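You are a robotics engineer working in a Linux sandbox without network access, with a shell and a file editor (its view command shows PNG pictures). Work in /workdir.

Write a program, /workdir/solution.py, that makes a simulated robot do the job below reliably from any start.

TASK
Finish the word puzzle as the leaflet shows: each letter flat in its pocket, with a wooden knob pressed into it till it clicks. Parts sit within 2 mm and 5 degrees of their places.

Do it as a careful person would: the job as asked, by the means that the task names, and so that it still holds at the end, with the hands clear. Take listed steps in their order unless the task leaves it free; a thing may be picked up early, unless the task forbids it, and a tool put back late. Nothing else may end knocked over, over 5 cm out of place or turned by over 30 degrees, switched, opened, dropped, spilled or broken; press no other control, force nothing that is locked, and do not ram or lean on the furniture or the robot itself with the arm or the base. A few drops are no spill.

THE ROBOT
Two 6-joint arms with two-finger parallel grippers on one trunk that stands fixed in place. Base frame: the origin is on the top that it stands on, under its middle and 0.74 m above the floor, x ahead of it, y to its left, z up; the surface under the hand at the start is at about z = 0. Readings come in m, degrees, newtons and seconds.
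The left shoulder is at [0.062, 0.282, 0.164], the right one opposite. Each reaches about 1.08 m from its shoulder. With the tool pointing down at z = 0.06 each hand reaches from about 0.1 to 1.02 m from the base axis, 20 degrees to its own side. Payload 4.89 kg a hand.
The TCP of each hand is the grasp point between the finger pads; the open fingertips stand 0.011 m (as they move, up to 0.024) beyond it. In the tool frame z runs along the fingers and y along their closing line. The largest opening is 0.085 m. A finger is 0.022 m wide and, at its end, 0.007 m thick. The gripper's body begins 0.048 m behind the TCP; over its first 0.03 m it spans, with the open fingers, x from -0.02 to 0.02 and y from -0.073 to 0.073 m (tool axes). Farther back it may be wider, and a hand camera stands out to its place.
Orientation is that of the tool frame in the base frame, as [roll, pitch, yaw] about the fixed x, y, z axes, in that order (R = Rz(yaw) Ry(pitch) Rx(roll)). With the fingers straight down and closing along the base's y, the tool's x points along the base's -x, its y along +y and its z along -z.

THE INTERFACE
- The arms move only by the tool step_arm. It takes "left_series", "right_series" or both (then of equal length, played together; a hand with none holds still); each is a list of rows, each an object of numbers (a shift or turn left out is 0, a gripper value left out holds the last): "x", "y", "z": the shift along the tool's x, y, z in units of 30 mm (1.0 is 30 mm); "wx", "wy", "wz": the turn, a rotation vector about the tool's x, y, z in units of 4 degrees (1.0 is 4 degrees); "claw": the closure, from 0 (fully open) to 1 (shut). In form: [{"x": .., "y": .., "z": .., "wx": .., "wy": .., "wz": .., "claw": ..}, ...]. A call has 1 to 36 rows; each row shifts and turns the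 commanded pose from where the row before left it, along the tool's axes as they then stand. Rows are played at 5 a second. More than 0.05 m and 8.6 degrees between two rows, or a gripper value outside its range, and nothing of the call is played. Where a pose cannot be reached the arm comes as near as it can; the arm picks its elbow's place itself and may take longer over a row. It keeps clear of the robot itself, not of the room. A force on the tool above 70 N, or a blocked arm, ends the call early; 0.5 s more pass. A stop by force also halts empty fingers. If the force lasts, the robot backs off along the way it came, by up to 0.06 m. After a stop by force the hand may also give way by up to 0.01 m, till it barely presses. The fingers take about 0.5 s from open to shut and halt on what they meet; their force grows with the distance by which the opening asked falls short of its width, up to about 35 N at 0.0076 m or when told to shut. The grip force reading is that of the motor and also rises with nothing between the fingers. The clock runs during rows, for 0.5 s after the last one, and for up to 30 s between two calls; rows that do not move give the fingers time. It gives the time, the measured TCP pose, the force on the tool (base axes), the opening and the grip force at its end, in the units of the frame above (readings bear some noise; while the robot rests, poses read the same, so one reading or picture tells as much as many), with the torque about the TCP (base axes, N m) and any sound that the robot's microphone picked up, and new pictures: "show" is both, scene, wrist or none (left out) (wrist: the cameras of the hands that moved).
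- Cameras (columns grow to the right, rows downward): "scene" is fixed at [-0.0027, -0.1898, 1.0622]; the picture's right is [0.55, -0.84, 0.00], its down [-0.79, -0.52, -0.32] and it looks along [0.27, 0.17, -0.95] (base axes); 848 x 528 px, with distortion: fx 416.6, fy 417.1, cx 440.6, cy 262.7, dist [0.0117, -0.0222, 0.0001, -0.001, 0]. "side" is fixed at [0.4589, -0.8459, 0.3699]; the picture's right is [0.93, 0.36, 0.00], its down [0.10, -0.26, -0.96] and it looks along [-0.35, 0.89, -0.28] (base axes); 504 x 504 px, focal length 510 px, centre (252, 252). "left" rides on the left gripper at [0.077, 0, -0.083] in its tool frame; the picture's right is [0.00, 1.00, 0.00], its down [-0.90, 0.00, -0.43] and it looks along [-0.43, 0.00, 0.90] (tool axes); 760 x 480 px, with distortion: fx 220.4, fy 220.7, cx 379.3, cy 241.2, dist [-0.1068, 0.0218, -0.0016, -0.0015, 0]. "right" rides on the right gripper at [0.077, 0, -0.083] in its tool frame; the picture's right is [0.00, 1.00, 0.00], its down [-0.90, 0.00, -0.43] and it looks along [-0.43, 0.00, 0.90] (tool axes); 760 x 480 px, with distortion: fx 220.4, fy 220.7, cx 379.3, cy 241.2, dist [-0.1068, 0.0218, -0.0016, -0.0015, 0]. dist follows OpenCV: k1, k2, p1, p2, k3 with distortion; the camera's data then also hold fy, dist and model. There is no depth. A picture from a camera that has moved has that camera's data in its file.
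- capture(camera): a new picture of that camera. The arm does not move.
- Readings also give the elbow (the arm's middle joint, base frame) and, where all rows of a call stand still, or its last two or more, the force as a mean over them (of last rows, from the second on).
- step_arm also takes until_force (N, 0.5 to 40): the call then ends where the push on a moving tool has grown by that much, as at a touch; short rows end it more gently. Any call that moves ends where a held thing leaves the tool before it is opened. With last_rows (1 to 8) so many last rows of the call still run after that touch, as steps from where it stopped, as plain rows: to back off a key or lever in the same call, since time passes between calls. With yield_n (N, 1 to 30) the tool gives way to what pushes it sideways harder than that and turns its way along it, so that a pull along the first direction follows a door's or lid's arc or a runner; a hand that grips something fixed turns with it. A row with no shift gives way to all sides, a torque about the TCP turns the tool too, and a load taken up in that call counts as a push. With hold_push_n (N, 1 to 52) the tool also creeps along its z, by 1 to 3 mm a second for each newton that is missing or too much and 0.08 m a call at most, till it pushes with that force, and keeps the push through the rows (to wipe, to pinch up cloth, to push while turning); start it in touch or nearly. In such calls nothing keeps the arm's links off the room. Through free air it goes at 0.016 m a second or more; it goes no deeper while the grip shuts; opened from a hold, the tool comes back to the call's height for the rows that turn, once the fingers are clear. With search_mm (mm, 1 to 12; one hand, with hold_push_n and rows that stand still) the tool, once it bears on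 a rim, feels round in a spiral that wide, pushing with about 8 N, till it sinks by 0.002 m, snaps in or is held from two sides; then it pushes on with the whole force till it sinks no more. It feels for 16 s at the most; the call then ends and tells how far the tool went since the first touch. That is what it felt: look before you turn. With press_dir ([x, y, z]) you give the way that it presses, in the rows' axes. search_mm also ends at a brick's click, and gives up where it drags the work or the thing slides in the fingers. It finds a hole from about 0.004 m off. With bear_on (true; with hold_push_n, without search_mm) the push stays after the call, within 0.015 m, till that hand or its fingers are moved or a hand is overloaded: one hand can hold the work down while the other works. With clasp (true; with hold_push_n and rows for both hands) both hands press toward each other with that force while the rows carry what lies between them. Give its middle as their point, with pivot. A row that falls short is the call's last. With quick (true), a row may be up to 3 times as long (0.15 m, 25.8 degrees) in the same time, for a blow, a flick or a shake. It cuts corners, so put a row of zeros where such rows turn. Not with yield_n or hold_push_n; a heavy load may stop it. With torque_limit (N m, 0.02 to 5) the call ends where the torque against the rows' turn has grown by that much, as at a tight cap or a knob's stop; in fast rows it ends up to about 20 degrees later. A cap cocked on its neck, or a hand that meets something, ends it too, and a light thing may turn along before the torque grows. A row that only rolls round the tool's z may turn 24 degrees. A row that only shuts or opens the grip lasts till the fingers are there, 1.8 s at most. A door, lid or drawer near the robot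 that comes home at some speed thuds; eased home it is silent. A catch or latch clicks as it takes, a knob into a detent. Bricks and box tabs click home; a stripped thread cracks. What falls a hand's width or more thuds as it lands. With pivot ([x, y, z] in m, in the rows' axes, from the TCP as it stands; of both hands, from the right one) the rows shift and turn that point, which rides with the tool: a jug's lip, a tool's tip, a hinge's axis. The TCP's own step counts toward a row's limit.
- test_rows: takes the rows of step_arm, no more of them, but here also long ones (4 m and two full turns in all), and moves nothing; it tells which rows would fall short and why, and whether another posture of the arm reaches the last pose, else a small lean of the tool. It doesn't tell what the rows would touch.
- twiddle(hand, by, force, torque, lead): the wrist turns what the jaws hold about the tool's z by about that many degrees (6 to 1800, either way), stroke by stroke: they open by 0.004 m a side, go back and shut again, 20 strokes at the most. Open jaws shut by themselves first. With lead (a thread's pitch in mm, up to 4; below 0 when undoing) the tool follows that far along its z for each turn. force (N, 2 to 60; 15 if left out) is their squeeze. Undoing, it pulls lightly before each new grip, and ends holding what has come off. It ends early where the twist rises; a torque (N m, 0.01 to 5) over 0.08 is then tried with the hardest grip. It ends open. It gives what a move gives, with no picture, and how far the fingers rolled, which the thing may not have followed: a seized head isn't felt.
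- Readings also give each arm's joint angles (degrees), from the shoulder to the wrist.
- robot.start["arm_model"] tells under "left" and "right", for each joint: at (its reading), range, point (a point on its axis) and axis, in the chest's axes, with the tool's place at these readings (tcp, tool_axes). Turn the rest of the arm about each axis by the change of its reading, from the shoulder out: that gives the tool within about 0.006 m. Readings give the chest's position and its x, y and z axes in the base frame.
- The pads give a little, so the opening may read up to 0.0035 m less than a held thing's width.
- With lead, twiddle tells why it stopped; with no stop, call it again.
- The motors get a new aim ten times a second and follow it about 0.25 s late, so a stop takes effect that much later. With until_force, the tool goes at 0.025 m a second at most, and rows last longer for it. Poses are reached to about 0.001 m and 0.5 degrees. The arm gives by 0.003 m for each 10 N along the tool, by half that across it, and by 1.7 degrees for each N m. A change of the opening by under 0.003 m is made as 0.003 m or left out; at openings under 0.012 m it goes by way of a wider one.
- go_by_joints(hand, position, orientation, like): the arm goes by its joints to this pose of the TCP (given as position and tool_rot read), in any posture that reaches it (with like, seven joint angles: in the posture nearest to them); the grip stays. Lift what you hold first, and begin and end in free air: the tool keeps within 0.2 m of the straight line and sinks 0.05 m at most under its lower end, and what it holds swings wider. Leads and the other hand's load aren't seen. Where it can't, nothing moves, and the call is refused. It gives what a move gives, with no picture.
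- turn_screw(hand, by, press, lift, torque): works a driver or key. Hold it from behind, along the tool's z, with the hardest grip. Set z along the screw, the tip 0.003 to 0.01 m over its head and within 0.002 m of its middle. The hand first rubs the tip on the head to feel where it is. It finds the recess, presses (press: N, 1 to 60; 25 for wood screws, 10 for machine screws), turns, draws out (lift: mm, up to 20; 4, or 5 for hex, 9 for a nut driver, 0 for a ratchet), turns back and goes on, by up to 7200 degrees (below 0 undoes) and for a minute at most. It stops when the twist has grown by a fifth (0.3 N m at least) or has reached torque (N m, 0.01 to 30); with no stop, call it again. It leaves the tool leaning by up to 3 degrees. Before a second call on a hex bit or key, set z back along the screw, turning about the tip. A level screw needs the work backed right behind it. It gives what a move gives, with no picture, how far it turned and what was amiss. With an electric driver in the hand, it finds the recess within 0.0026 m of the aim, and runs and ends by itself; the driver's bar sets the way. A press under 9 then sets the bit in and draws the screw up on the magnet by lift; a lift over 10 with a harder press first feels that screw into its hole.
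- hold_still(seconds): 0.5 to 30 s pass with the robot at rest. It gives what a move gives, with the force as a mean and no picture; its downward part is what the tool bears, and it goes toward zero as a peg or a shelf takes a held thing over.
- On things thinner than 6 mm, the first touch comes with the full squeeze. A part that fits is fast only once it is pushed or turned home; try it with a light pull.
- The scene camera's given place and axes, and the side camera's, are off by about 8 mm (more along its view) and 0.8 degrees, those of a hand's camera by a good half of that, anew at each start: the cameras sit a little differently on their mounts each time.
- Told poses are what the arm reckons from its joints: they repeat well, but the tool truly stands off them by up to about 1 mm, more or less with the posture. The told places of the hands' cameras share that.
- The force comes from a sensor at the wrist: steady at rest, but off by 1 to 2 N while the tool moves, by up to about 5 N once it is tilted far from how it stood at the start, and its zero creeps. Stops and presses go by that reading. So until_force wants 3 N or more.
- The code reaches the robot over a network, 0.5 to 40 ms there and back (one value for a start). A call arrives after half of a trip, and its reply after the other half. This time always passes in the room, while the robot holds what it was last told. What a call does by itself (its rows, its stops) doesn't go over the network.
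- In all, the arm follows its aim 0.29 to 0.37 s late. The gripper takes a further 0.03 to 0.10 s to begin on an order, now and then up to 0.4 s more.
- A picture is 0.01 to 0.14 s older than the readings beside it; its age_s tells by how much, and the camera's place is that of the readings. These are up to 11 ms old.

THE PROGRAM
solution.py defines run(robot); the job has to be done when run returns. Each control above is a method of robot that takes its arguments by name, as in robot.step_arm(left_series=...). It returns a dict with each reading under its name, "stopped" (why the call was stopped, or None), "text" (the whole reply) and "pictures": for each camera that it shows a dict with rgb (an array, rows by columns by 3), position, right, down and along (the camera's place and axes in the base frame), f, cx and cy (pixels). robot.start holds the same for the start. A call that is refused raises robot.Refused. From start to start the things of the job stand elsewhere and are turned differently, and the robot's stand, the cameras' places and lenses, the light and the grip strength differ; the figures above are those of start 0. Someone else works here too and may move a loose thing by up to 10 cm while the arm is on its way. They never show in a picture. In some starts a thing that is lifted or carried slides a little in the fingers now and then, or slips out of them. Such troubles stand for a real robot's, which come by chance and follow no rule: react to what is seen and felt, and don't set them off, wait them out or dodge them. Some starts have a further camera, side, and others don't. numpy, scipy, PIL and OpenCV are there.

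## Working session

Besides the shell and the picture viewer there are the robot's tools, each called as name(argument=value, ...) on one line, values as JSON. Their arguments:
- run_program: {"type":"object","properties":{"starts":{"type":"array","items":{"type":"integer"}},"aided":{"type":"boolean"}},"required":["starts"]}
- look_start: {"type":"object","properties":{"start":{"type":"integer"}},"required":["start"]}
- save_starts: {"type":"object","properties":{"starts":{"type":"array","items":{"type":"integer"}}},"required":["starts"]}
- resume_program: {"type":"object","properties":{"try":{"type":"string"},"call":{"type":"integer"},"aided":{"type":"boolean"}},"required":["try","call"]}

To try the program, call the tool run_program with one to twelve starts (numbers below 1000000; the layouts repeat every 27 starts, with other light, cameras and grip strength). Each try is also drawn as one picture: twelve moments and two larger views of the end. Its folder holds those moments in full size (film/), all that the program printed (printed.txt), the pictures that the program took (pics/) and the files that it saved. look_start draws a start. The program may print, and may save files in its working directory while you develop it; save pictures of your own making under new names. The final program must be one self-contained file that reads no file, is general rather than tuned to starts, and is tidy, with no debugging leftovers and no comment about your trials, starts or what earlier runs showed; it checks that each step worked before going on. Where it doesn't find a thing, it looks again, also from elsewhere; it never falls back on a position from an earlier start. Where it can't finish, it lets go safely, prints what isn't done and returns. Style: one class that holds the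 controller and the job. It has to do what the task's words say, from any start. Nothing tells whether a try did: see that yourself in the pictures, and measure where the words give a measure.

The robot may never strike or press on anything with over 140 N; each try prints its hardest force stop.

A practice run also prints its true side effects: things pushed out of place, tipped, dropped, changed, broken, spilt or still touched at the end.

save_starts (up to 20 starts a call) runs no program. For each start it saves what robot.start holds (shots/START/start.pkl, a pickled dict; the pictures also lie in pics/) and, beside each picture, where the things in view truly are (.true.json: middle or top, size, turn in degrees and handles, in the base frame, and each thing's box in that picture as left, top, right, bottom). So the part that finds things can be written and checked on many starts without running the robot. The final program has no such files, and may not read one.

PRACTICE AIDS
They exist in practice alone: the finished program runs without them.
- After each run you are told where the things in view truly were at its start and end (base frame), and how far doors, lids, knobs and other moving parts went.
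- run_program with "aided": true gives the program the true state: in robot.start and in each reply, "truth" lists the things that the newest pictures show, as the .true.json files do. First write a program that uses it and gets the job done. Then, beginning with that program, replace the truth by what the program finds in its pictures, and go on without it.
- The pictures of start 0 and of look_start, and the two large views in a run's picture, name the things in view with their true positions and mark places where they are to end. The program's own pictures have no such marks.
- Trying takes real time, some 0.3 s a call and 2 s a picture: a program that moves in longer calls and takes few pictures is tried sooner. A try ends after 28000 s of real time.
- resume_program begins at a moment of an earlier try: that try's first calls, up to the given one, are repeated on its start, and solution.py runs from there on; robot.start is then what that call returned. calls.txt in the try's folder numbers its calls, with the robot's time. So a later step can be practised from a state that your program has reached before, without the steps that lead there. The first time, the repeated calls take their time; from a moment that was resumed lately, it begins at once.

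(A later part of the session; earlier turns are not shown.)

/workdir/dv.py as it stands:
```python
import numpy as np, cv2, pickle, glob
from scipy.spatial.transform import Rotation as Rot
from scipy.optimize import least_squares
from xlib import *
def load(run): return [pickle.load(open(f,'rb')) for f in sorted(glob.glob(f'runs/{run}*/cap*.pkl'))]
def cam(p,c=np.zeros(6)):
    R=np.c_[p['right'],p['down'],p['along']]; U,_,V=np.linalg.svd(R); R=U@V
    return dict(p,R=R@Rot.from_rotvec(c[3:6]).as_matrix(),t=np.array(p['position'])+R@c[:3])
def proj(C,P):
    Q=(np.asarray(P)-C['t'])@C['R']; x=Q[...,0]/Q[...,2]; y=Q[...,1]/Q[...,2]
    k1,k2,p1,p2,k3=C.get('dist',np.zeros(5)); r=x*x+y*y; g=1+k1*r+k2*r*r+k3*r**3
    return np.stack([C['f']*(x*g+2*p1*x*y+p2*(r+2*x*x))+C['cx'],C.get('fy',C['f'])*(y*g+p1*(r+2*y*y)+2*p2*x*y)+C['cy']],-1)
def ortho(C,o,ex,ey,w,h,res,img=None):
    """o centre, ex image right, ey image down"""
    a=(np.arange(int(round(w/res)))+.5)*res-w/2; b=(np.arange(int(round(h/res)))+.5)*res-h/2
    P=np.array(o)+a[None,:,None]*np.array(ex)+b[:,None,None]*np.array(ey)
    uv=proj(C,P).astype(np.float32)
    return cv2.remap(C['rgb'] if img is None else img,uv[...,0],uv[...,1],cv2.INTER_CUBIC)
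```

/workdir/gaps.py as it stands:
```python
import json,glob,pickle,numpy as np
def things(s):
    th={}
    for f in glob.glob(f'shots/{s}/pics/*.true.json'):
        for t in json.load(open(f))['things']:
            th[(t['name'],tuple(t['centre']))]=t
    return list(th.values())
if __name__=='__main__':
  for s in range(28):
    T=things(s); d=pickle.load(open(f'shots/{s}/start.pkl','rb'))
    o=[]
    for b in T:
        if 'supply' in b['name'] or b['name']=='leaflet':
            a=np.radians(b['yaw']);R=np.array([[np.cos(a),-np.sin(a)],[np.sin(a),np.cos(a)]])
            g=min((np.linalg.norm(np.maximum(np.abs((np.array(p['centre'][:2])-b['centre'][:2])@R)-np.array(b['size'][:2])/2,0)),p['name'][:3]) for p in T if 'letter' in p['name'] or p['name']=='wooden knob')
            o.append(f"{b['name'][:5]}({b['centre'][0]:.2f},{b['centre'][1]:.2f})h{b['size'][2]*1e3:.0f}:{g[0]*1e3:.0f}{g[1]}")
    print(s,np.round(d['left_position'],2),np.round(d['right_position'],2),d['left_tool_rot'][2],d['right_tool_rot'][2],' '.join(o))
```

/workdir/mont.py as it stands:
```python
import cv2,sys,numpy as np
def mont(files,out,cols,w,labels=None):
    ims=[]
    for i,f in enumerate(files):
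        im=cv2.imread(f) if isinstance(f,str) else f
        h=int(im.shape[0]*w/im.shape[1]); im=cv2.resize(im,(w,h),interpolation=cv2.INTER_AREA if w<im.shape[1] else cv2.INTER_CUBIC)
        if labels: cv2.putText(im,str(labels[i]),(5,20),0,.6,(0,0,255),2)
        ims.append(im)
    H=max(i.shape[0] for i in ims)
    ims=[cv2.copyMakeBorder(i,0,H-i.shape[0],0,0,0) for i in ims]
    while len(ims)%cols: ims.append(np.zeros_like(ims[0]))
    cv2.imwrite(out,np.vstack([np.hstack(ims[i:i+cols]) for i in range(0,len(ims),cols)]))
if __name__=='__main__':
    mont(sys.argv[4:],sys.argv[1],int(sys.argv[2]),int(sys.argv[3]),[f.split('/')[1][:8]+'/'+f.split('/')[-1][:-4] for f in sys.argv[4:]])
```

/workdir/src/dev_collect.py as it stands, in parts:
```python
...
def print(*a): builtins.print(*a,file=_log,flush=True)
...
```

run_program(starts=[5,7,9,13,14,17,19,21,22,23,26,57], aided=true)

```text
start 5: the program ran to its end; ended at 72 s after 53 calls; force stops 0; side effects: none; picture: runs/012_start5/film.png
truly, at the start (base frame, m): red letter middle [0.146, -0.111, 0.006], turned -101.0 degrees; yellow letter middle [0.381, 0.225, 0.006], turned -93.0 degrees; green letter middle [0.284, 0.407, 0.006], turned 63.0 degrees; blue letter middle [0.292, -0.069, 0.006], turned -128.0 degrees; wooden knob middle [0.039, 0.257, 0.006], turned 169.0 degrees; wooden knob middle [0.112, 0.314, 0.006], turned -146.0 degrees; wooden knob middle [0.199, 0.128, 0.018], turned -20.0 degrees; wooden knob middle [0.048, 0.122, 0.006], turned -170.0 degrees; brown supply box middle [0.52, 0.63, 0.05], turned -85.0 degrees; leaflet middle [0.553, 0.093, 0.133], turned -92.0 degrees; knob block middle [0.285, 0.11, 0.009], turned -90.0 degrees; white supply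 box middle [0.25, 0.61, 0.028], turned -87.0 degrees; puzzle board middle [0.165, 0.11, 0.006], turned -90.0 degrees
truly, at the end (base frame, m): red letter middle [0.146, -0.111, 0.006], turned -101.0 degrees; yellow letter middle [0.381, 0.225, 0.006], turned -93.0 degrees; green letter middle [0.284, 0.407, 0.006], turned 63.0 degrees; blue letter middle [0.292, -0.069, 0.006], turned -128.0 degrees; wooden knob middle [0.039, 0.257, 0.006], turned 169.0 degrees; wooden knob middle [0.112, 0.314, 0.006], turned -146.0 degrees; wooden knob middle [0.199, 0.128, 0.018], turned -20.0 degrees; wooden knob middle [0.048, 0.122, 0.006], turned -170.0 degrees; white supply box middle [0.25, 0.61, 0.028], turned -87.0 degrees; knob block middle [0.285, 0.11, 0.009], turned -90.0 degrees; puzzle board middle [0.165, 0.11, 0.006], turned -90.0 degrees; brown supply box middle [0.52, 0.63, 0.05], turned -85.0 degrees; leaflet middle [0.553, 0.093, 0.133], turned -92.0 degrees

start 7: the program ran to its end; ended at 66 s after 53 calls; force stops 0; side effects: none; picture: runs/012_start7/film.png
truly, at the start (base frame, m): red letter middle [0.367, -0.044, 0.006], turned 11.0 degrees; yellow letter middle [0.371, 0.131, 0.006], turned 19.0 degrees; green letter middle [0.34, 0.261, 0.006], turned 49.0 degrees; blue letter middle [0.265, -0.223, 0.006], turned 36.0 degrees; wooden knob middle [0.088, 0.17, 0.006], turned 155.0 degrees; wooden knob middle [0.294, -0.138, 0.006], turned 11.0 degrees; wooden knob middle [0.076, -0.175, 0.006], turned 134.0 degrees; wooden knob middle [0.214, 0.129, 0.017], turned -174.0 degrees; leaflet middle [0.534, 0.109, 0.133], turned -93.0 degrees; brown supply box middle [0.52, 0.58, 0.05], turned -85.0 degrees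; white supply box middle [0.25, 0.56, 0.028], turned -87.0 degrees; knob block middle [0.285, 0.06, 0.009], turned -90.0 degrees
truly, at the end (base frame, m): red letter middle [0.367, -0.044, 0.006], turned 11.0 degrees; yellow letter middle [0.371, 0.131, 0.006], turned 19.0 degrees; green letter middle [0.34, 0.261, 0.006], turned 49.0 degrees; blue letter middle [0.265, -0.223, 0.006], turned 36.0 degrees; wooden knob middle [0.088, 0.17, 0.006], turned 155.0 degrees; wooden knob middle [0.294, -0.138, 0.006], turned 11.0 degrees; wooden knob middle [0.076, -0.175, 0.006], turned 134.0 degrees; wooden knob middle [0.214, 0.129, 0.017], turned -174.0 degrees; knob block middle [0.285, 0.06, 0.009], turned -90.0 degrees; puzzle board middle [0.165, 0.06, 0.006], turned -90.0 degrees; white supply box middle [0.25, 0.56, 0.028], turned -87.0 degrees; leaflet middle [0.534, 0.109, 0.133], turned -93.0 degrees; brown supply box middle [0.52, 0.58, 0.05], turned -85.0 degrees

start 9: the program ran to its end; ended at 70 s after 53 calls; force stops 0; side effects: none; picture: runs/012_start9/film.png
truly, at the start (base frame, m): red letter middle [0.091, -0.169, 0.006], turned -148.0 degrees; yellow letter middle [0.164, 0.304, 0.006], turned -176.0 degrees; green letter middle [0.385, 0.241, 0.006], turned 102.0 degrees; blue letter middle [0.426, -0.157, 0.006], turned -46.0 degrees; wooden knob middle [0.167, 0.101, 0.018], turned 101.0 degrees; wooden knob middle [0.317, -0.248, 0.006], turned -81.0 degrees; wooden knob middle [0.326, -0.184, 0.006], turned 78.0 degrees; wooden knob middle [0.344, -0.27, 0.006], turned -78.0 degrees; leaflet middle [0.555, 0.128, 0.133], turned -89.0 degrees; white supply box middle [0.56, -0.47, 0.05], turned -92.0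 degrees; brown supply box middle [0.57, 0.58, 0.05], turned -85.0 degrees; brown supply box middle [0.31, -0.44, 0.028], turned -94.0 degrees; knob block middle [0.335, 0.06, 0.009], turned -90.0 degrees; white supply box middle [0.3, 0.56, 0.028], turned -87.0 degrees
truly, at the end (base frame, m): red letter middle [0.091, -0.169, 0.006], turned -148.0 degrees; yellow letter middle [0.164, 0.304, 0.006], turned -176.0 degrees; green letter middle [0.385, 0.241, 0.006], turned 102.0 degrees; blue letter middle [0.426, -0.157, 0.006], turned -46.0 degrees; wooden knob middle [0.167, 0.101, 0.018], turned 101.0 degrees; wooden knob middle [0.317, -0.248, 0.006], turned -81.0 degrees; wooden knob middle [0.326, -0.184, 0.006], turned 78.0 degrees; wooden knob middle [0.344, -0.27, 0.006], turned -78.0 degrees; puzzle board middle [0.215, 0.06, 0.006], turned -90.0 degrees; knob block middle [0.335, 0.06, 0.009], turned -90.0 degrees; white supply box middle [0.3, 0.56, 0.028], turned -87.0 degrees

start 13: the program ran to its end; ended at 72 s after 53 calls; force stops 0; side effects: none; picture: runs/012_start13/film.png
truly, at the start (base frame, m): red letter middle [0.421, 0.003, 0.006], turned -97.0 degrees; yellow letter middle [0.081, 0.294, 0.006], turned -51.0 degrees; green letter middle [0.426, 0.121, 0.006], turned -20.0 degrees; blue letter middle [0.309, -0.058, 0.006], turned 93.0 degrees; wooden knob middle [0.193, 0.03, 0.018], turned 84.0 degrees; wooden knob middle [0.263, -0.119, 0.006], turned -96.0 degrees; wooden knob middle [0.378, 0.294, 0.007], turned 106.0 degrees; wooden knob middle [0.148, 0.0, 0.006], turned 88.0 degrees; leaflet middle [0.595, 0.218, 0.133], turned -86.0 degrees; brown supply box middle [0.57, 0.68, 0.05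], turned -85.0 degrees; white supply box middle [0.3, 0.66, 0.028], turned -87.0 degrees; knob block middle [0.335, 0.16, 0.009], turned -90.0 degrees; white supply box middle [0.56, -0.37, 0.05], turned -92.0 degrees; puzzle board middle [0.215, 0.16, 0.006], turned -90.0 degrees
truly, at the end (base frame, m): red letter middle [0.421, 0.003, 0.006], turned -97.0 degrees; yellow letter middle [0.081, 0.294, 0.006], turned -51.0 degrees; green letter middle [0.426, 0.121, 0.006], turned -20.0 degrees; blue letter middle [0.309, -0.058, 0.006], turned 93.0 degrees; wooden knob middle [0.193, 0.03, 0.018], turned 84.0 degrees; wooden knob middle [0.263, -0.119, 0.006], turned -96.0 degrees; wooden knob middle [0.378, 0.294, 0.007], turned 106.0 degrees; wooden knob middle [0.148, 0.0, 0.006], turned 88.0 degrees; puzzle board middle [0.215, 0.16, 0.006], turned -90.0 degrees; knob block middle [0.335, 0.16, 0.009], turned -90.0 degrees

start 14: the program ran to its end; ended at 68 s after 53 calls; force stops 0; side effects: none; picture: runs/012_start14/film.png
truly, at the start (base frame, m): red letter middle [0.101, -0.054, 0.006], turned -8.0 degrees; yellow letter middle [0.191, 0.383, 0.006], turned -90.0 degrees; green letter middle [0.321, 0.34, 0.006], turned -167.0 degrees; blue letter middle [0.012, 0.132, 0.006], turned 17.0 degrees; wooden knob middle [0.367, -0.065, 0.006], turned 21.0 degrees; wooden knob middle [0.159, 0.228, 0.018], turned 29.0 degrees; wooden knob middle [0.3, -0.108, 0.006], turned -26.0 degrees; wooden knob middle [0.339, 0.149, 0.006], turned -152.0 degrees; leaflet middle [0.525, 0.211, 0.133], turned -94.0 degrees; brown supply box middle [0.52, 0.68, 0.05], turned -85.0 degrees; white supply box middle [0.51, -0.37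, 0.05], turned -92.0 degrees
truly, at the end (base frame, m): red letter middle [0.101, -0.054, 0.006], turned -8.0 degrees; yellow letter middle [0.191, 0.383, 0.006], turned -90.0 degrees; green letter middle [0.321, 0.34, 0.006], turned -167.0 degrees; blue letter middle [0.012, 0.132, 0.006], turned 17.0 degrees; wooden knob middle [0.367, -0.065, 0.006], turned 21.0 degrees; wooden knob middle [0.159, 0.228, 0.018], turned 29.0 degrees; wooden knob middle [0.3, -0.108, 0.006], turned -26.0 degrees; wooden knob middle [0.339, 0.149, 0.006], turned -152.0 degrees; knob block middle [0.285, 0.16, 0.009], turned -90.0 degrees; puzzle board middle [0.165, 0.16, 0.006], turned -90.0 degrees; white supply box middle [0.25, 0.66, 0.028], turned -87.0 degrees; leaflet middle [0.525, 0.211, 0.133], turned -94.0 degrees; brown supply box middle [0.52, 0.68, 0.05], turned -85.0 degrees

start 17: the program ran to its end; ended at 66 s after 53 calls; force stops 0; side effects: none; picture: runs/012_start17/film.png
truly, at the start (base frame, m): red letter middle [0.18, -0.14, 0.006], turned 111.0 degrees; yellow letter middle [0.475, 0.264, 0.006], turned -147.0 degrees; green letter middle [0.262, 0.4, 0.006], turned 179.0 degrees; blue letter middle [0.385, -0.179, 0.006], turned 119.0 degrees; wooden knob middle [0.361, -0.042, 0.006], turned 135.0 degrees; wooden knob middle [0.303, 0.075, 0.018], turned -155.0 degrees; wooden knob middle [0.38, 0.4, 0.007], turned -29.0 degrees; wooden knob middle [0.303, -0.044, 0.007], turned -125.0 degrees; leaflet middle [0.627, -0.009, 0.133], turned -95.0 degrees; brown supply box middle [0.62, 0.63, 0.05], turned -85.0 degrees; knob block middle [0.385, 0.11, 0.009], turned -90.0 degrees; white supply box middle [0.35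, 0.61, 0.028], turned -87.0 degrees; puzzle board middle [0.265, 0.11, 0.006], turned -90.0 degrees
truly, at the end (base frame, m): red letter middle [0.18, -0.14, 0.006], turned 111.0 degrees; yellow letter middle [0.475, 0.264, 0.006], turned -147.0 degrees; green letter middle [0.262, 0.4, 0.006], turned 179.0 degrees; blue letter middle [0.385, -0.179, 0.006], turned 119.0 degrees; wooden knob middle [0.361, -0.042, 0.006], turned 135.0 degrees; wooden knob middle [0.303, 0.075, 0.018], turned -155.0 degrees; wooden knob middle [0.38, 0.4, 0.007], turned -29.0 degrees; wooden knob middle [0.303, -0.044, 0.007], turned -125.0 degrees; puzzle board middle [0.265, 0.11, 0.006], turned -90.0 degrees; knob block middle [0.385, 0.11, 0.009], turned -90.0 degrees; white supply box middle [0.35, 0.61, 0.028], turned -87.0 degrees

start 19: the program ran to its end; ended at 70 s after 53 calls; force stops 0; side effects: none; picture: runs/012_start19/film.png
truly, at the start (base frame, m): red letter middle [0.322, -0.123, 0.006], turned -91.0 degrees; yellow letter middle [0.302, 0.384, 0.006], turned 136.0 degrees; green letter middle [0.438, 0.303, 0.006], turned 7.0 degrees; blue letter middle [0.103, -0.008, 0.006], turned 26.0 degrees; wooden knob middle [0.486, -0.01, 0.006], turned -27.0 degrees; wooden knob middle [0.279, -0.015, 0.018], turned 153.0 degrees; wooden knob middle [0.378, 0.235, 0.007], turned -34.0 degrees; wooden knob middle [0.396, -0.166, 0.006], turned 13.0 degrees; leaflet middle [0.627, 0.18, 0.133], turned -95.0 degrees; knob block middle [0.385, 0.11, 0.009], turned -90.0 degrees; brown supply box middle [0.62, 0.63, 0.05], turned -85.0 degrees; white supply box middle [0.61, -0.42, 0.05], turned -92.0 degrees; white supply box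 middle [0.35, 0.61, 0.028], turned -87.0 degrees; brown supply box middle [0.36, -0.39, 0.028], turned -94.0 degrees; puzzle board middle [0.265, 0.11, 0.006], turned -90.0 degrees
truly, at the end (base frame, m): red letter middle [0.322, -0.123, 0.006], turned -91.0 degrees; yellow letter middle [0.302, 0.384, 0.006], turned 136.0 degrees; green letter middle [0.438, 0.303, 0.006], turned 7.0 degrees; blue letter middle [0.103, -0.008, 0.006], turned 26.0 degrees; wooden knob middle [0.486, -0.01, 0.006], turned -27.0 degrees; wooden knob middle [0.279, -0.015, 0.018], turned 153.0 degrees; wooden knob middle [0.378, 0.235, 0.007], turned -34.0 degrees; wooden knob middle [0.396, -0.166, 0.006], turned 13.0 degrees; white supply box middle [0.35, 0.61, 0.028], turned -87.0 degrees; knob block middle [0.385, 0.11, 0.009], turned -90.0 degrees; puzzle board middle [0.265, 0.11, 0.006], turned -90.0 degrees; leaflet middle [0.627, 0.18, 0.133], turned -95.0 degrees; brown supply box middle [0.62, 0.63, 0.05], turned -85.0 degrees

start 21: the program ran to its end; ended at 65 s after 53 calls; force stops 0; side effects: none; picture: runs/012_start21/film.png
truly, at the start (base frame, m): red letter middle [0.111, -0.14, 0.006], turned -153.0 degrees; yellow letter middle [0.198, 0.352, 0.006], turned 1.0 degrees; green letter middle [0.276, 0.343, 0.006], turned 158.0 degrees; blue letter middle [0.256, -0.114, 0.006], turned -1.0 degrees; wooden knob middle [0.168, 0.136, 0.006], turned 72.0 degrees; wooden knob middle [0.238, 0.156, 0.014], turned -54.0 degrees; wooden knob middle [0.195, 0.042, 0.006], turned -133.0 degrees; wooden knob middle [0.404, 0.244, 0.006], turned 159.0 degrees; brown supply box middle [0.62, 0.63, 0.05], turned -85.0 degrees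; leaflet middle [0.606, 0.16, 0.133], turned -75.0 degrees; puzzle board middle [0.265, 0.11, 0.006], turned -90.0 degrees; knob block middle [0.371, 0.217, 0.009], turned -98.0 degrees; white supply box middle [0.35, 0.61, 0.028], turned -87.0 degrees
truly, at the end (base frame, m): red letter middle [0.111, -0.14, 0.006], turned -153.0 degrees; yellow letter middle [0.198, 0.352, 0.006], turned 1.0 degrees; green letter middle [0.276, 0.343, 0.006], turned 158.0 degrees; blue letter middle [0.256, -0.114, 0.006], turned -1.0 degrees; wooden knob middle [0.168, 0.136, 0.006], turned 72.0 degrees; wooden knob middle [0.238, 0.156, 0.014], turned -54.0 degrees; wooden knob middle [0.195, 0.042, 0.006], turned -133.0 degrees; wooden knob middle [0.404, 0.244, 0.006], turned 159.0 degrees; puzzle board middle [0.265, 0.11, 0.006], turned -90.0 degrees; knob block middle [0.371, 0.217, 0.009], turned -98.0 degrees; white supply box middle [0.35, 0.61, 0.028], turned -87.0 degrees

start 22: the program ran to its end; ended at 67 s after 53 calls; force stops 0; side effects: none; picture: runs/012_start22/film.png
truly, at the start (base frame, m): red letter middle [0.103, -0.091, 0.006], turned -41.0 degrees; yellow letter middle [0.271, 0.337, 0.006], turned -142.0 degrees; green letter middle [0.341, 0.189, 0.006], turned 171.0 degrees; blue letter middle [0.353, -0.238, 0.006], turned -169.0 degrees; wooden knob middle [0.103, -0.081, 0.017], turned -115.0 degrees; wooden knob middle [0.391, 0.087, 0.006], turned -73.0 degrees; wooden knob middle [0.281, -0.203, 0.006], turned -25.0 degrees; wooden knob middle [0.191, 0.238, 0.006], turned 73.0 degrees; leaflet middle [0.538, 0.16, 0.133], turned -89.0 degrees; white supply box middle [0.56, -0.47, 0.05], turned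 -92.0 degrees; brown supply box middle [0.31, -0.44, 0.028], turned -94.0 degrees; knob block middle [0.353, 0.01, 0.009], turned -85.0 degrees; brown supply box middle [0.57, 0.58, 0.05], turned -85.0 degrees
truly, at the end (base frame, m): red letter middle [0.103, -0.091, 0.006], turned -41.0 degrees; yellow letter middle [0.271, 0.337, 0.006], turned -142.0 degrees; green letter middle [0.341, 0.189, 0.006], turned 171.0 degrees; blue letter middle [0.353, -0.238, 0.006], turned -169.0 degrees; wooden knob middle [0.103, -0.081, 0.017], turned -115.0 degrees; wooden knob middle [0.391, 0.087, 0.006], turned -73.0 degrees; wooden knob middle [0.281, -0.203, 0.006], turned -25.0 degrees; wooden knob middle [0.191, 0.238, 0.006], turned 73.0 degrees; puzzle board middle [0.215, 0.06, 0.006], turned -90.0 degrees; white supply box middle [0.3, 0.56, 0.028], turned -87.0 degrees; knob block middle [0.353, 0.01, 0.009], turned -85.0 degrees; leaflet middle [0.538, 0.16, 0.133], turned -89.0 degrees; brown supply box middle [0.57, 0.58, 0.05], turned -85.0 degrees

start 23: the program ran to its end; ended at 72 s after 53 calls; force stops 0; side effects: none; picture: runs/012_start23/film.png
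truly, at the start (base frame, m): red letter middle [0.137, -0.282, 0.006], turned -124.0 degrees; yellow letter middle [0.078, 0.244, 0.006], turned -48.0 degrees; green letter middle [0.261, 0.348, 0.006], turned -42.0 degrees; blue letter middle [0.306, -0.164, 0.006], turned -137.0 degrees; wooden knob middle [0.402, 0.256, 0.006], turned 19.0 degrees; wooden knob middle [0.069, 0.219, 0.017], turned -143.0 degrees; wooden knob middle [0.413, 0.2, 0.006], turned -37.0 degrees; wooden knob middle [0.18, -0.099, 0.006], turned -31.0 degrees; brown supply box middle [0.57, 0.58, 0.05], turned -85.0 degrees; leaflet middle [0.586, 0.107, 0.133], turned -90.0 degrees; white supply box middle [0.3, 0.56, 0.028], turned -87.0 degrees; knob block middle [0.335, 0.06, 0.009], turned -90.0 degrees
truly, at the end (base frame, m): red letter middle [0.137, -0.282, 0.006], turned -124.0 degrees; yellow letter middle [0.078, 0.244, 0.006], turned -48.0 degrees; green letter middle [0.261, 0.348, 0.006], turned -42.0 degrees; blue letter middle [0.306, -0.164, 0.006], turned -137.0 degrees; wooden knob middle [0.402, 0.256, 0.006], turned 19.0 degrees; wooden knob middle [0.069, 0.219, 0.017], turned -143.0 degrees; wooden knob middle [0.413, 0.2, 0.006], turned -37.0 degrees; wooden knob middle [0.18, -0.099, 0.006], turned -31.0 degrees; white supply box middle [0.3, 0.56, 0.028], turned -87.0 degrees; puzzle board middle [0.215, 0.06, 0.006], turned -90.0 degrees; knob block middle [0.335, 0.06, 0.009], turned -90.0 degrees; leaflet middle [0.586, 0.107, 0.133], turned -90.0 degrees; brown supply box middle [0.57, 0.58, 0.05], turned -85.0 degrees

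start 26: the program ran to its end; ended at 72 s after 53 calls; force stops 0; side effects: none; picture: runs/012_start26/film.png
truly, at the start (base frame, m): red letter middle [0.261, -0.213, 0.006], turned -66.0 degrees; yellow letter middle [0.254, 0.283, 0.006], turned 95.0 degrees; green letter middle [0.249, 0.385, 0.006], turned -125.0 degrees; blue letter middle [0.418, -0.093, 0.006], turned -17.0 degrees; wooden knob middle [0.396, -0.221, 0.006], turned -14.0 degrees; wooden knob middle [0.119, 0.287, 0.006], turned 74.0 degrees; wooden knob middle [0.376, 0.202, 0.006], turned 146.0 degrees; wooden knob middle [0.281, -0.034, 0.014], turned -6.0 degrees; leaflet middle [0.584, 0.007, 0.133], turned -90.0 degrees; knob block middle [0.335, 0.06, 0.009], turned -90.0 degrees; brown supply box middle [0.57, 0.58, 0.05], turned -85.0 degrees; white supply box middle [0.56, -0.47, 0.05], turned -92.0 degrees; puzzle board middle [0.215, 0.06, 0.006], turned -90.0 degrees
truly, at the end (base frame, m): red letter middle [0.261, -0.213, 0.006], turned -66.0 degrees; yellow letter middle [0.254, 0.283, 0.006], turned 95.0 degrees; green letter middle [0.249, 0.385, 0.006], turned -125.0 degrees; blue letter middle [0.418, -0.093, 0.006], turned -17.0 degrees; wooden knob middle [0.396, -0.221, 0.006], turned -14.0 degrees; wooden knob middle [0.119, 0.287, 0.006], turned 74.0 degrees; wooden knob middle [0.376, 0.202, 0.006], turned 146.0 degrees; wooden knob middle [0.281, -0.034, 0.014], turned -6.0 degrees; white supply box middle [0.3, 0.56, 0.028], turned -87.0 degrees; puzzle board middle [0.215, 0.06, 0.006], turned -90.0 degrees; knob block middle [0.335, 0.06, 0.009], turned -90.0 degrees; brown supply box middle [0.57, 0.58, 0.05], turned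 -85.0 degrees

start 57: the program ran to its end; ended at 64 s after 52 calls; force stops 0; side effects: none; picture: runs/012_start57/film.png
truly, at the start (base frame, m): red letter middle [0.257, -0.151, 0.006], turned -160.0 degrees; yellow letter middle [0.08, 0.091, 0.006], turned 55.0 degrees; green letter middle [0.277, 0.281, 0.006], turned 115.0 degrees; blue letter middle [0.363, -0.173, 0.006], turned 82.0 degrees; wooden knob middle [0.405, 0.19, 0.006], turned 148.0 degrees; wooden knob middle [0.166, -0.187, 0.006], turned -50.0 degrees; wooden knob middle [0.408, 0.036, 0.006], turned 40.0 degrees; wooden knob middle [0.331, 0.214, 0.006], turned -31.0 degrees; brown supply box middle [0.57, 0.58, 0.05], turned -85.0 degrees; leaflet middle [0.58, 0.007, 0.133], turned -95.0 degrees; knob block middle [0.375, 0.063, 0.009], turned -85.0 degrees; white supply box middle [0.3, 0.56, 0.028], turned -87.0 degrees; puzzle board middle [0.215, 0.06, 0.006], turned -90.0 degrees
truly, at the end (base frame, m): red letter middle [0.257, -0.151, 0.006], turned -160.0 degrees; yellow letter middle [0.08, 0.091, 0.006], turned 55.0 degrees; green letter middle [0.277, 0.281, 0.006], turned 115.0 degrees; blue letter middle [0.363, -0.173, 0.006], turned 82.0 degrees; wooden knob middle [0.405, 0.19, 0.006], turned 148.0 degrees; wooden knob middle [0.166, -0.187, 0.006], turned -50.0 degrees; wooden knob middle [0.408, 0.036, 0.006], turned 40.0 degrees; wooden knob middle [0.331, 0.214, 0.006], turned -31.0 degrees; white supply box middle [0.3, 0.56, 0.028], turned -87.0 degrees; puzzle board middle [0.215, 0.06, 0.006], turned -90.0 degrees; knob block middle [0.375, 0.063, 0.009], turned -85.0 degrees; brown supply box middle [0.57, 0.58, 0.05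], turned -85.0 degrees
```

```bash
cd /workdir; grep -c False runs/012*/log.txt
```

```text
runs/012_start13/log.txt:0
runs/012_start14/log.txt:0
runs/012_start17/log.txt:0
runs/012_start19/log.txt:0
runs/012_start21/log.txt:0
runs/012_start22/log.txt:0
runs/012_start23/log.txt:0
runs/012_start26/log.txt:0
runs/012_start5/log.txt:0
runs/012_start57/log.txt:0
runs/012_start7/log.txt:0
runs/012_start9/log.txt:0
```

```bash
cd /workdir
cat > ds.py <<'E'
import pickle,glob,numpy as np,cv2
RUNS=sorted(r.split('/')[-1] for r in glob.glob('/workdir/runs/01[12]_*'))
def raw(run): return [pickle.load(open(f,'rb')) for f in sorted(glob.glob(f'/workdir/runs/{run}/v_*.pkl'))]
def truth(D):
    th=[]
    for d in D[::-1]:
        for t in d['truth']:
            if not any(k['name']==t['name'] and (t['name']!='wooden knob' and 'supply' not in t['name'] or np.linalg.norm(np.array(k['centre'])-t['centre'])<.015) for k in th): th.append(t)
    return th
E
python - <<'E'
from ds import *
import dv
import matplotlib; matplotlib.use('Agg')
E
python - <<'E'
from ds import *
import dv
np.set_printoptions(precision=2,suppress=True,linewidth=200)
def ch(c): c=np.asarray(c,float)+4; return np.array([np.log(c[0]/c[1]),np.log(c[1]/c[2]),np.log(c.mean())])
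for run in RUNS:
    D=raw(run);T=truth(D)
    tab=np.array([ch(np.median(d['pic']['rgb'][60:260:4,200:560:4].reshape(-1,3),0)) for d in D])
    t0=np.median(tab[8:],0)
    o={}
    for d in D:
        if isinstance(d['tag'],tuple):
            n,c=d['tag'];C=dv.cam(d['pic']);u,v=dv.proj(C,c).astype(int)
            r=6 if 'knob' in n else 45
            px=d['pic']['rgb'][max(v-r,0):v+r,u-r:u+r].reshape(-1,3).astype(float)+4
            a=np.log(px[:,0]/px[:,1])-t0[0];b=np.log(px[:,1]/px[:,2])-t0[1];l=np.log(px.mean(1))-t0[2]
            s={'r':a,'y':b,'g':-a+b,'b':-b,'w':a*0+1}[n[0]]
            k=s>=np.percentile(s,88)
            o.setdefault(n[0],[]).append([np.median(a[k]),np.median(b[k]),np.median(l[k])])
    B=[t for t in T if 'board' in t['name']][0]['centre'];K=[t for t in T if 'block' in t['name']][0]['centre']
    for n,p in (('B',np.add(B,[.045,0,.005])),('pk',np.add(B,[.008,.098,0])),('K',np.add(K,[0,0,.008]))):
        d=D[5];u,v=dv.proj(dv.cam(d['pic']),p).astype(int);o[n]=[ch(np.median(d['pic']['rgb'][v-2:v+3,u-2:u+3].reshape(-1,3),0))-t0]
    print(run[9:],t0,'sd',tab[8:].std(0),'surv',tab[1]-t0,*[f'{k}{np.median(v,0)}' for k,v in sorted(o.items())])
E
```

```text
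0 [0.05 0.12 4.88] sd [0.05 0.08 0.1 ] surv [-0.02 -0.    0.19] B[0.14 0.23 0.17] K[ 0.27  0.22 -0.66] b[-0.38 -0.65 -0.66] g[-0.58  0.63 -0.64] pk[ 0.27  0.18 -0.33] r[ 1.12 -0.09 -0.63] w[ 0.15  0.24 -0.06] y[ 0.17  1.09 -0.06]
11 [0.07 0.12 4.67] sd [0.01 0.03 0.08] surv [-0.02 -0.02  0.09] B[0.15 0.22 0.24] K[ 0.28  0.19 -0.65] b[-0.36 -0.65 -0.41] g[-0.58  0.6  -0.51] pk[ 0.26  0.19 -0.32] r[ 1.02 -0.12 -0.54] w[ 0.11  0.12 -0.35] y[ 0.18  1.07 -0.12]
18 [0.07 0.11 4.94] sd [0.04 0.06 0.12] surv [-0.   -0.01  0.31] B[0.12 0.18 0.26] K[ 0.29  0.21 -0.76] b[-0.36 -0.64 -0.5 ] g[-0.58  0.65 -0.73] pk[ 0.27  0.18 -0.43] r[ 1.07 -0.07 -0.59] w[ 0.13  0.21 -0.15] y[ 0.16  1.05 -0.06]
8 [0.17 0.19 4.83] sd [0.02 0.02 0.08] surv [-0.01 -0.02  0.26] B[0.12 0.2  0.23] K[ 0.31  0.17 -0.84] b[-0.35 -0.66 -0.57] g[-0.55  0.59 -0.56] pk[ 0.27  0.17 -0.43] r[ 0.53 -0.05 -0.21] w[ 0.16  0.23 -0.07] y[ 0.17  1.09 -0.05]
13 [0.08 0.14 4.88] sd [0.03 0.05 0.06] surv [-0.   -0.01  0.15] B[0.11 0.18 0.22] K[ 0.29  0.21 -0.77] b[-0.38 -0.66 -0.56] g[-0.58  0.61 -0.42] pk[ 0.28  0.17 -0.5 ] r[ 1.05 -0.09 -0.47] w[ 0.13  0.19 -0.09] y[ 0.17  1.   -0.05]
14 [0.04 0.06 4.88] sd [0.02 0.05 0.09] surv [0.   0.02 0.12] B[0.15 0.23 0.13] K[ 0.31  0.26 -0.71] b[-0.34 -0.62 -0.26] g[-0.58  0.62 -0.48] pk[ 0.28  0.19 -0.5 ] r[ 1.04 -0.09 -0.46] w[ 0.15  0.25 -0.21] y[ 0.18  1.17 -0.24]
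17 [-0.    0.12  4.96] sd [0.04 0.06 0.04] surv [ 0.   -0.01  0.28] B[0.14 0.19 0.17] K[ 0.28  0.22 -0.75] b[-0.37 -0.66 -0.51] g[-0.55  0.59 -0.55] pk[ 0.28  0.17 -0.34] r[ 1.05 -0.08 -0.53] w[ 0.15  0.22 -0.06] y[ 0.18  1.14 -0.19]
19 [-0.04  0.04  4.9 ] sd [0.04 0.05 0.08] surv [0.   0.01 0.14] B[0.14 0.2  0.18] K[ 0.29  0.22 -0.82] b[-0.4  -0.64 -0.68] g[-0.62  0.66 -0.58] pk[ 0.27  0.21 -0.48] r[ 1.1  -0.07 -0.67] w[ 0.15  0.24 -0.07] y[ 0.17  1.14 -0.08]
21 [0.05 0.16 4.69] sd [0.05 0.07 0.15] surv [-0.01 -0.04  0.15] B[0.13 0.23 0.09] K[ 0.27  0.22 -0.68] b[-0.4  -0.68 -0.57] g[-0.62  0.67 -0.73] pk[ 0.28  0.19 -0.48] r[ 1.09 -0.13 -0.69] w[ 0.17  0.23 -0.35] y[ 0.17  1.04 -0.09]
22 [0.06 0.15 4.91] sd [0.02 0.02 0.1 ] surv [-0.   -0.01  0.18] B[0.13 0.18 0.35] K[ 0.28  0.2  -0.72] b[-0.35 -0.64 -0.49] g[-0.55  0.64 -0.62] pk[ 0.27  0.17 -0.29] r[ 1.02 -0.06 -0.68] w[ 0.13  0.19 -0.36] y[ 0.18  1.15 -0.1 ]
23 [0.05 0.1  5.01] sd [0.02 0.02 0.09] surv [-0.01 -0.01  0.27] B[0.14 0.22 0.13] K[ 0.27  0.21 -0.77] b[-0.35 -0.63 -0.41] g[-0.57  0.63 -0.63] pk[ 0.27  0.18 -0.38] r[ 1.02 -0.08 -0.69] w[ 0.16  0.25 -0.18] y[ 0.18  1.11 -0.16]
26 [0.06 0.11 4.9 ] sd [0.01 0.04 0.08] surv [-0.01 -0.    0.29] B[0.15 0.25 0.2 ] K[ 0.3   0.23 -0.58] b[-0.38 -0.65 -0.56] g[-0.57  0.62 -0.54] pk[ 0.28  0.19 -0.35] r[ 1.04 -0.07 -0.52] w[ 0.14  0.19 -0.31] y[ 0.19  1.19 -0.15]
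5 [0.02 0.09 5.02] sd [0.04 0.04 0.11] surv [-0.01 -0.01  0.16] B[0.14 0.2  0.22] K[ 0.28  0.18 -0.64] b[-0.35 -0.65 -0.54] g[-0.57  0.63 -0.7 ] pk[ 0.27  0.16 -0.35] r[ 1.05 -0.09 -0.62] w[0.15 0.23 0.01] y[ 0.17  1.13 -0.18]
57 [0.02 0.1  4.99] sd [0.01 0.02 0.07] surv [-0.    0.01  0.13] B[0.13 0.19 0.26] K[ 0.27  0.22 -0.75] b[-0.38 -0.64 -0.53] g[-0.6   0.66 -0.49] pk[ 0.28  0.2  -0.34] r[ 1.07 -0.05 -0.65] w[ 0.16  0.26 -0.12] y[ 0.18  1.04 -0.08]
7 [0.03 0.1  4.93] sd [0.02 0.04 0.1 ] surv [-0.01  0.01  0.16] B[0.13 0.21 0.15] K[ 0.28  0.2  -0.85] b[-0.34 -0.62 -0.44] g[-0.58  0.67 -0.77] pk[ 0.28  0.19 -0.39] r[ 1.06 -0.07 -0.58] w[ 0.15  0.25 -0.09] y[ 0.16  1.07 -0.09]
9 [0.04 0.11 4.78] sd [0.03 0.04 0.07] surv [-0.    0.01  0.08] B[0.14 0.21 0.18] K[ 0.28  0.22 -0.84] b[-0.38 -0.65 -0.54] g[-0.58  0.68 -0.76] pk[ 0.27  0.19 -0.42] r[ 1.1  -0.08 -0.67] w[ 0.14  0.22 -0.03] y[ 0.2   1.14 -0.21]Traceback (most recent call last):
  File "<stdin>", line 3, in <module>
ModuleNotFoundError: No module named 'matplotlib'
```

```bash
cd /workdir && python - <<'E'
from ds import *
from mont import mont
import dv
ims=[];lab=[];i2=[];i3=[]
for run in RUNS:
    for d in raw(run):
        if d['tag'][0]=='wooden knob' and d['tag'][1][2]>.012 and run[9:] not in('11','18','22','23','26','21'):
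            u,v=dv.proj(dv.cam(d['pic']),d['tag'][1]).astype(int)
            im=cv2.copyMakeBorder(d['pic']['rgb'][...,::-1],60,60,60,60,0)[v+15:v+105,u+15:u+105].copy()
            if run[9:]=='0' and d['tag'][1][2]<.015: continue
            ims.append(im);lab.append(run[9:])
            L=np.log(cv2.GaussianBlur(im.astype(np.float32),(0,0),.8)+4); l=L.mean(2); c=L[...,2]-L[...,0]
            i2.append(cv2.cvtColor(np.clip(200+(l-np.median(l))*500,0,255).astype(np.uint8),cv2.COLOR_GRAY2BGR))
            i3.append(cv2.cvtColor(np.clip(128+(c-np.median(c))*800,0,255).astype(np.uint8),cv2.COLOR_GRAY2BGR))
mont(ims[:8]+i2[:8]+i3[:8]+ims[8:16]+i2[8:16]+i3[8:16],'v/a.png',8,220,lab[:8]*3+lab[8:16]*3)
E
```

```text
(no output)
```

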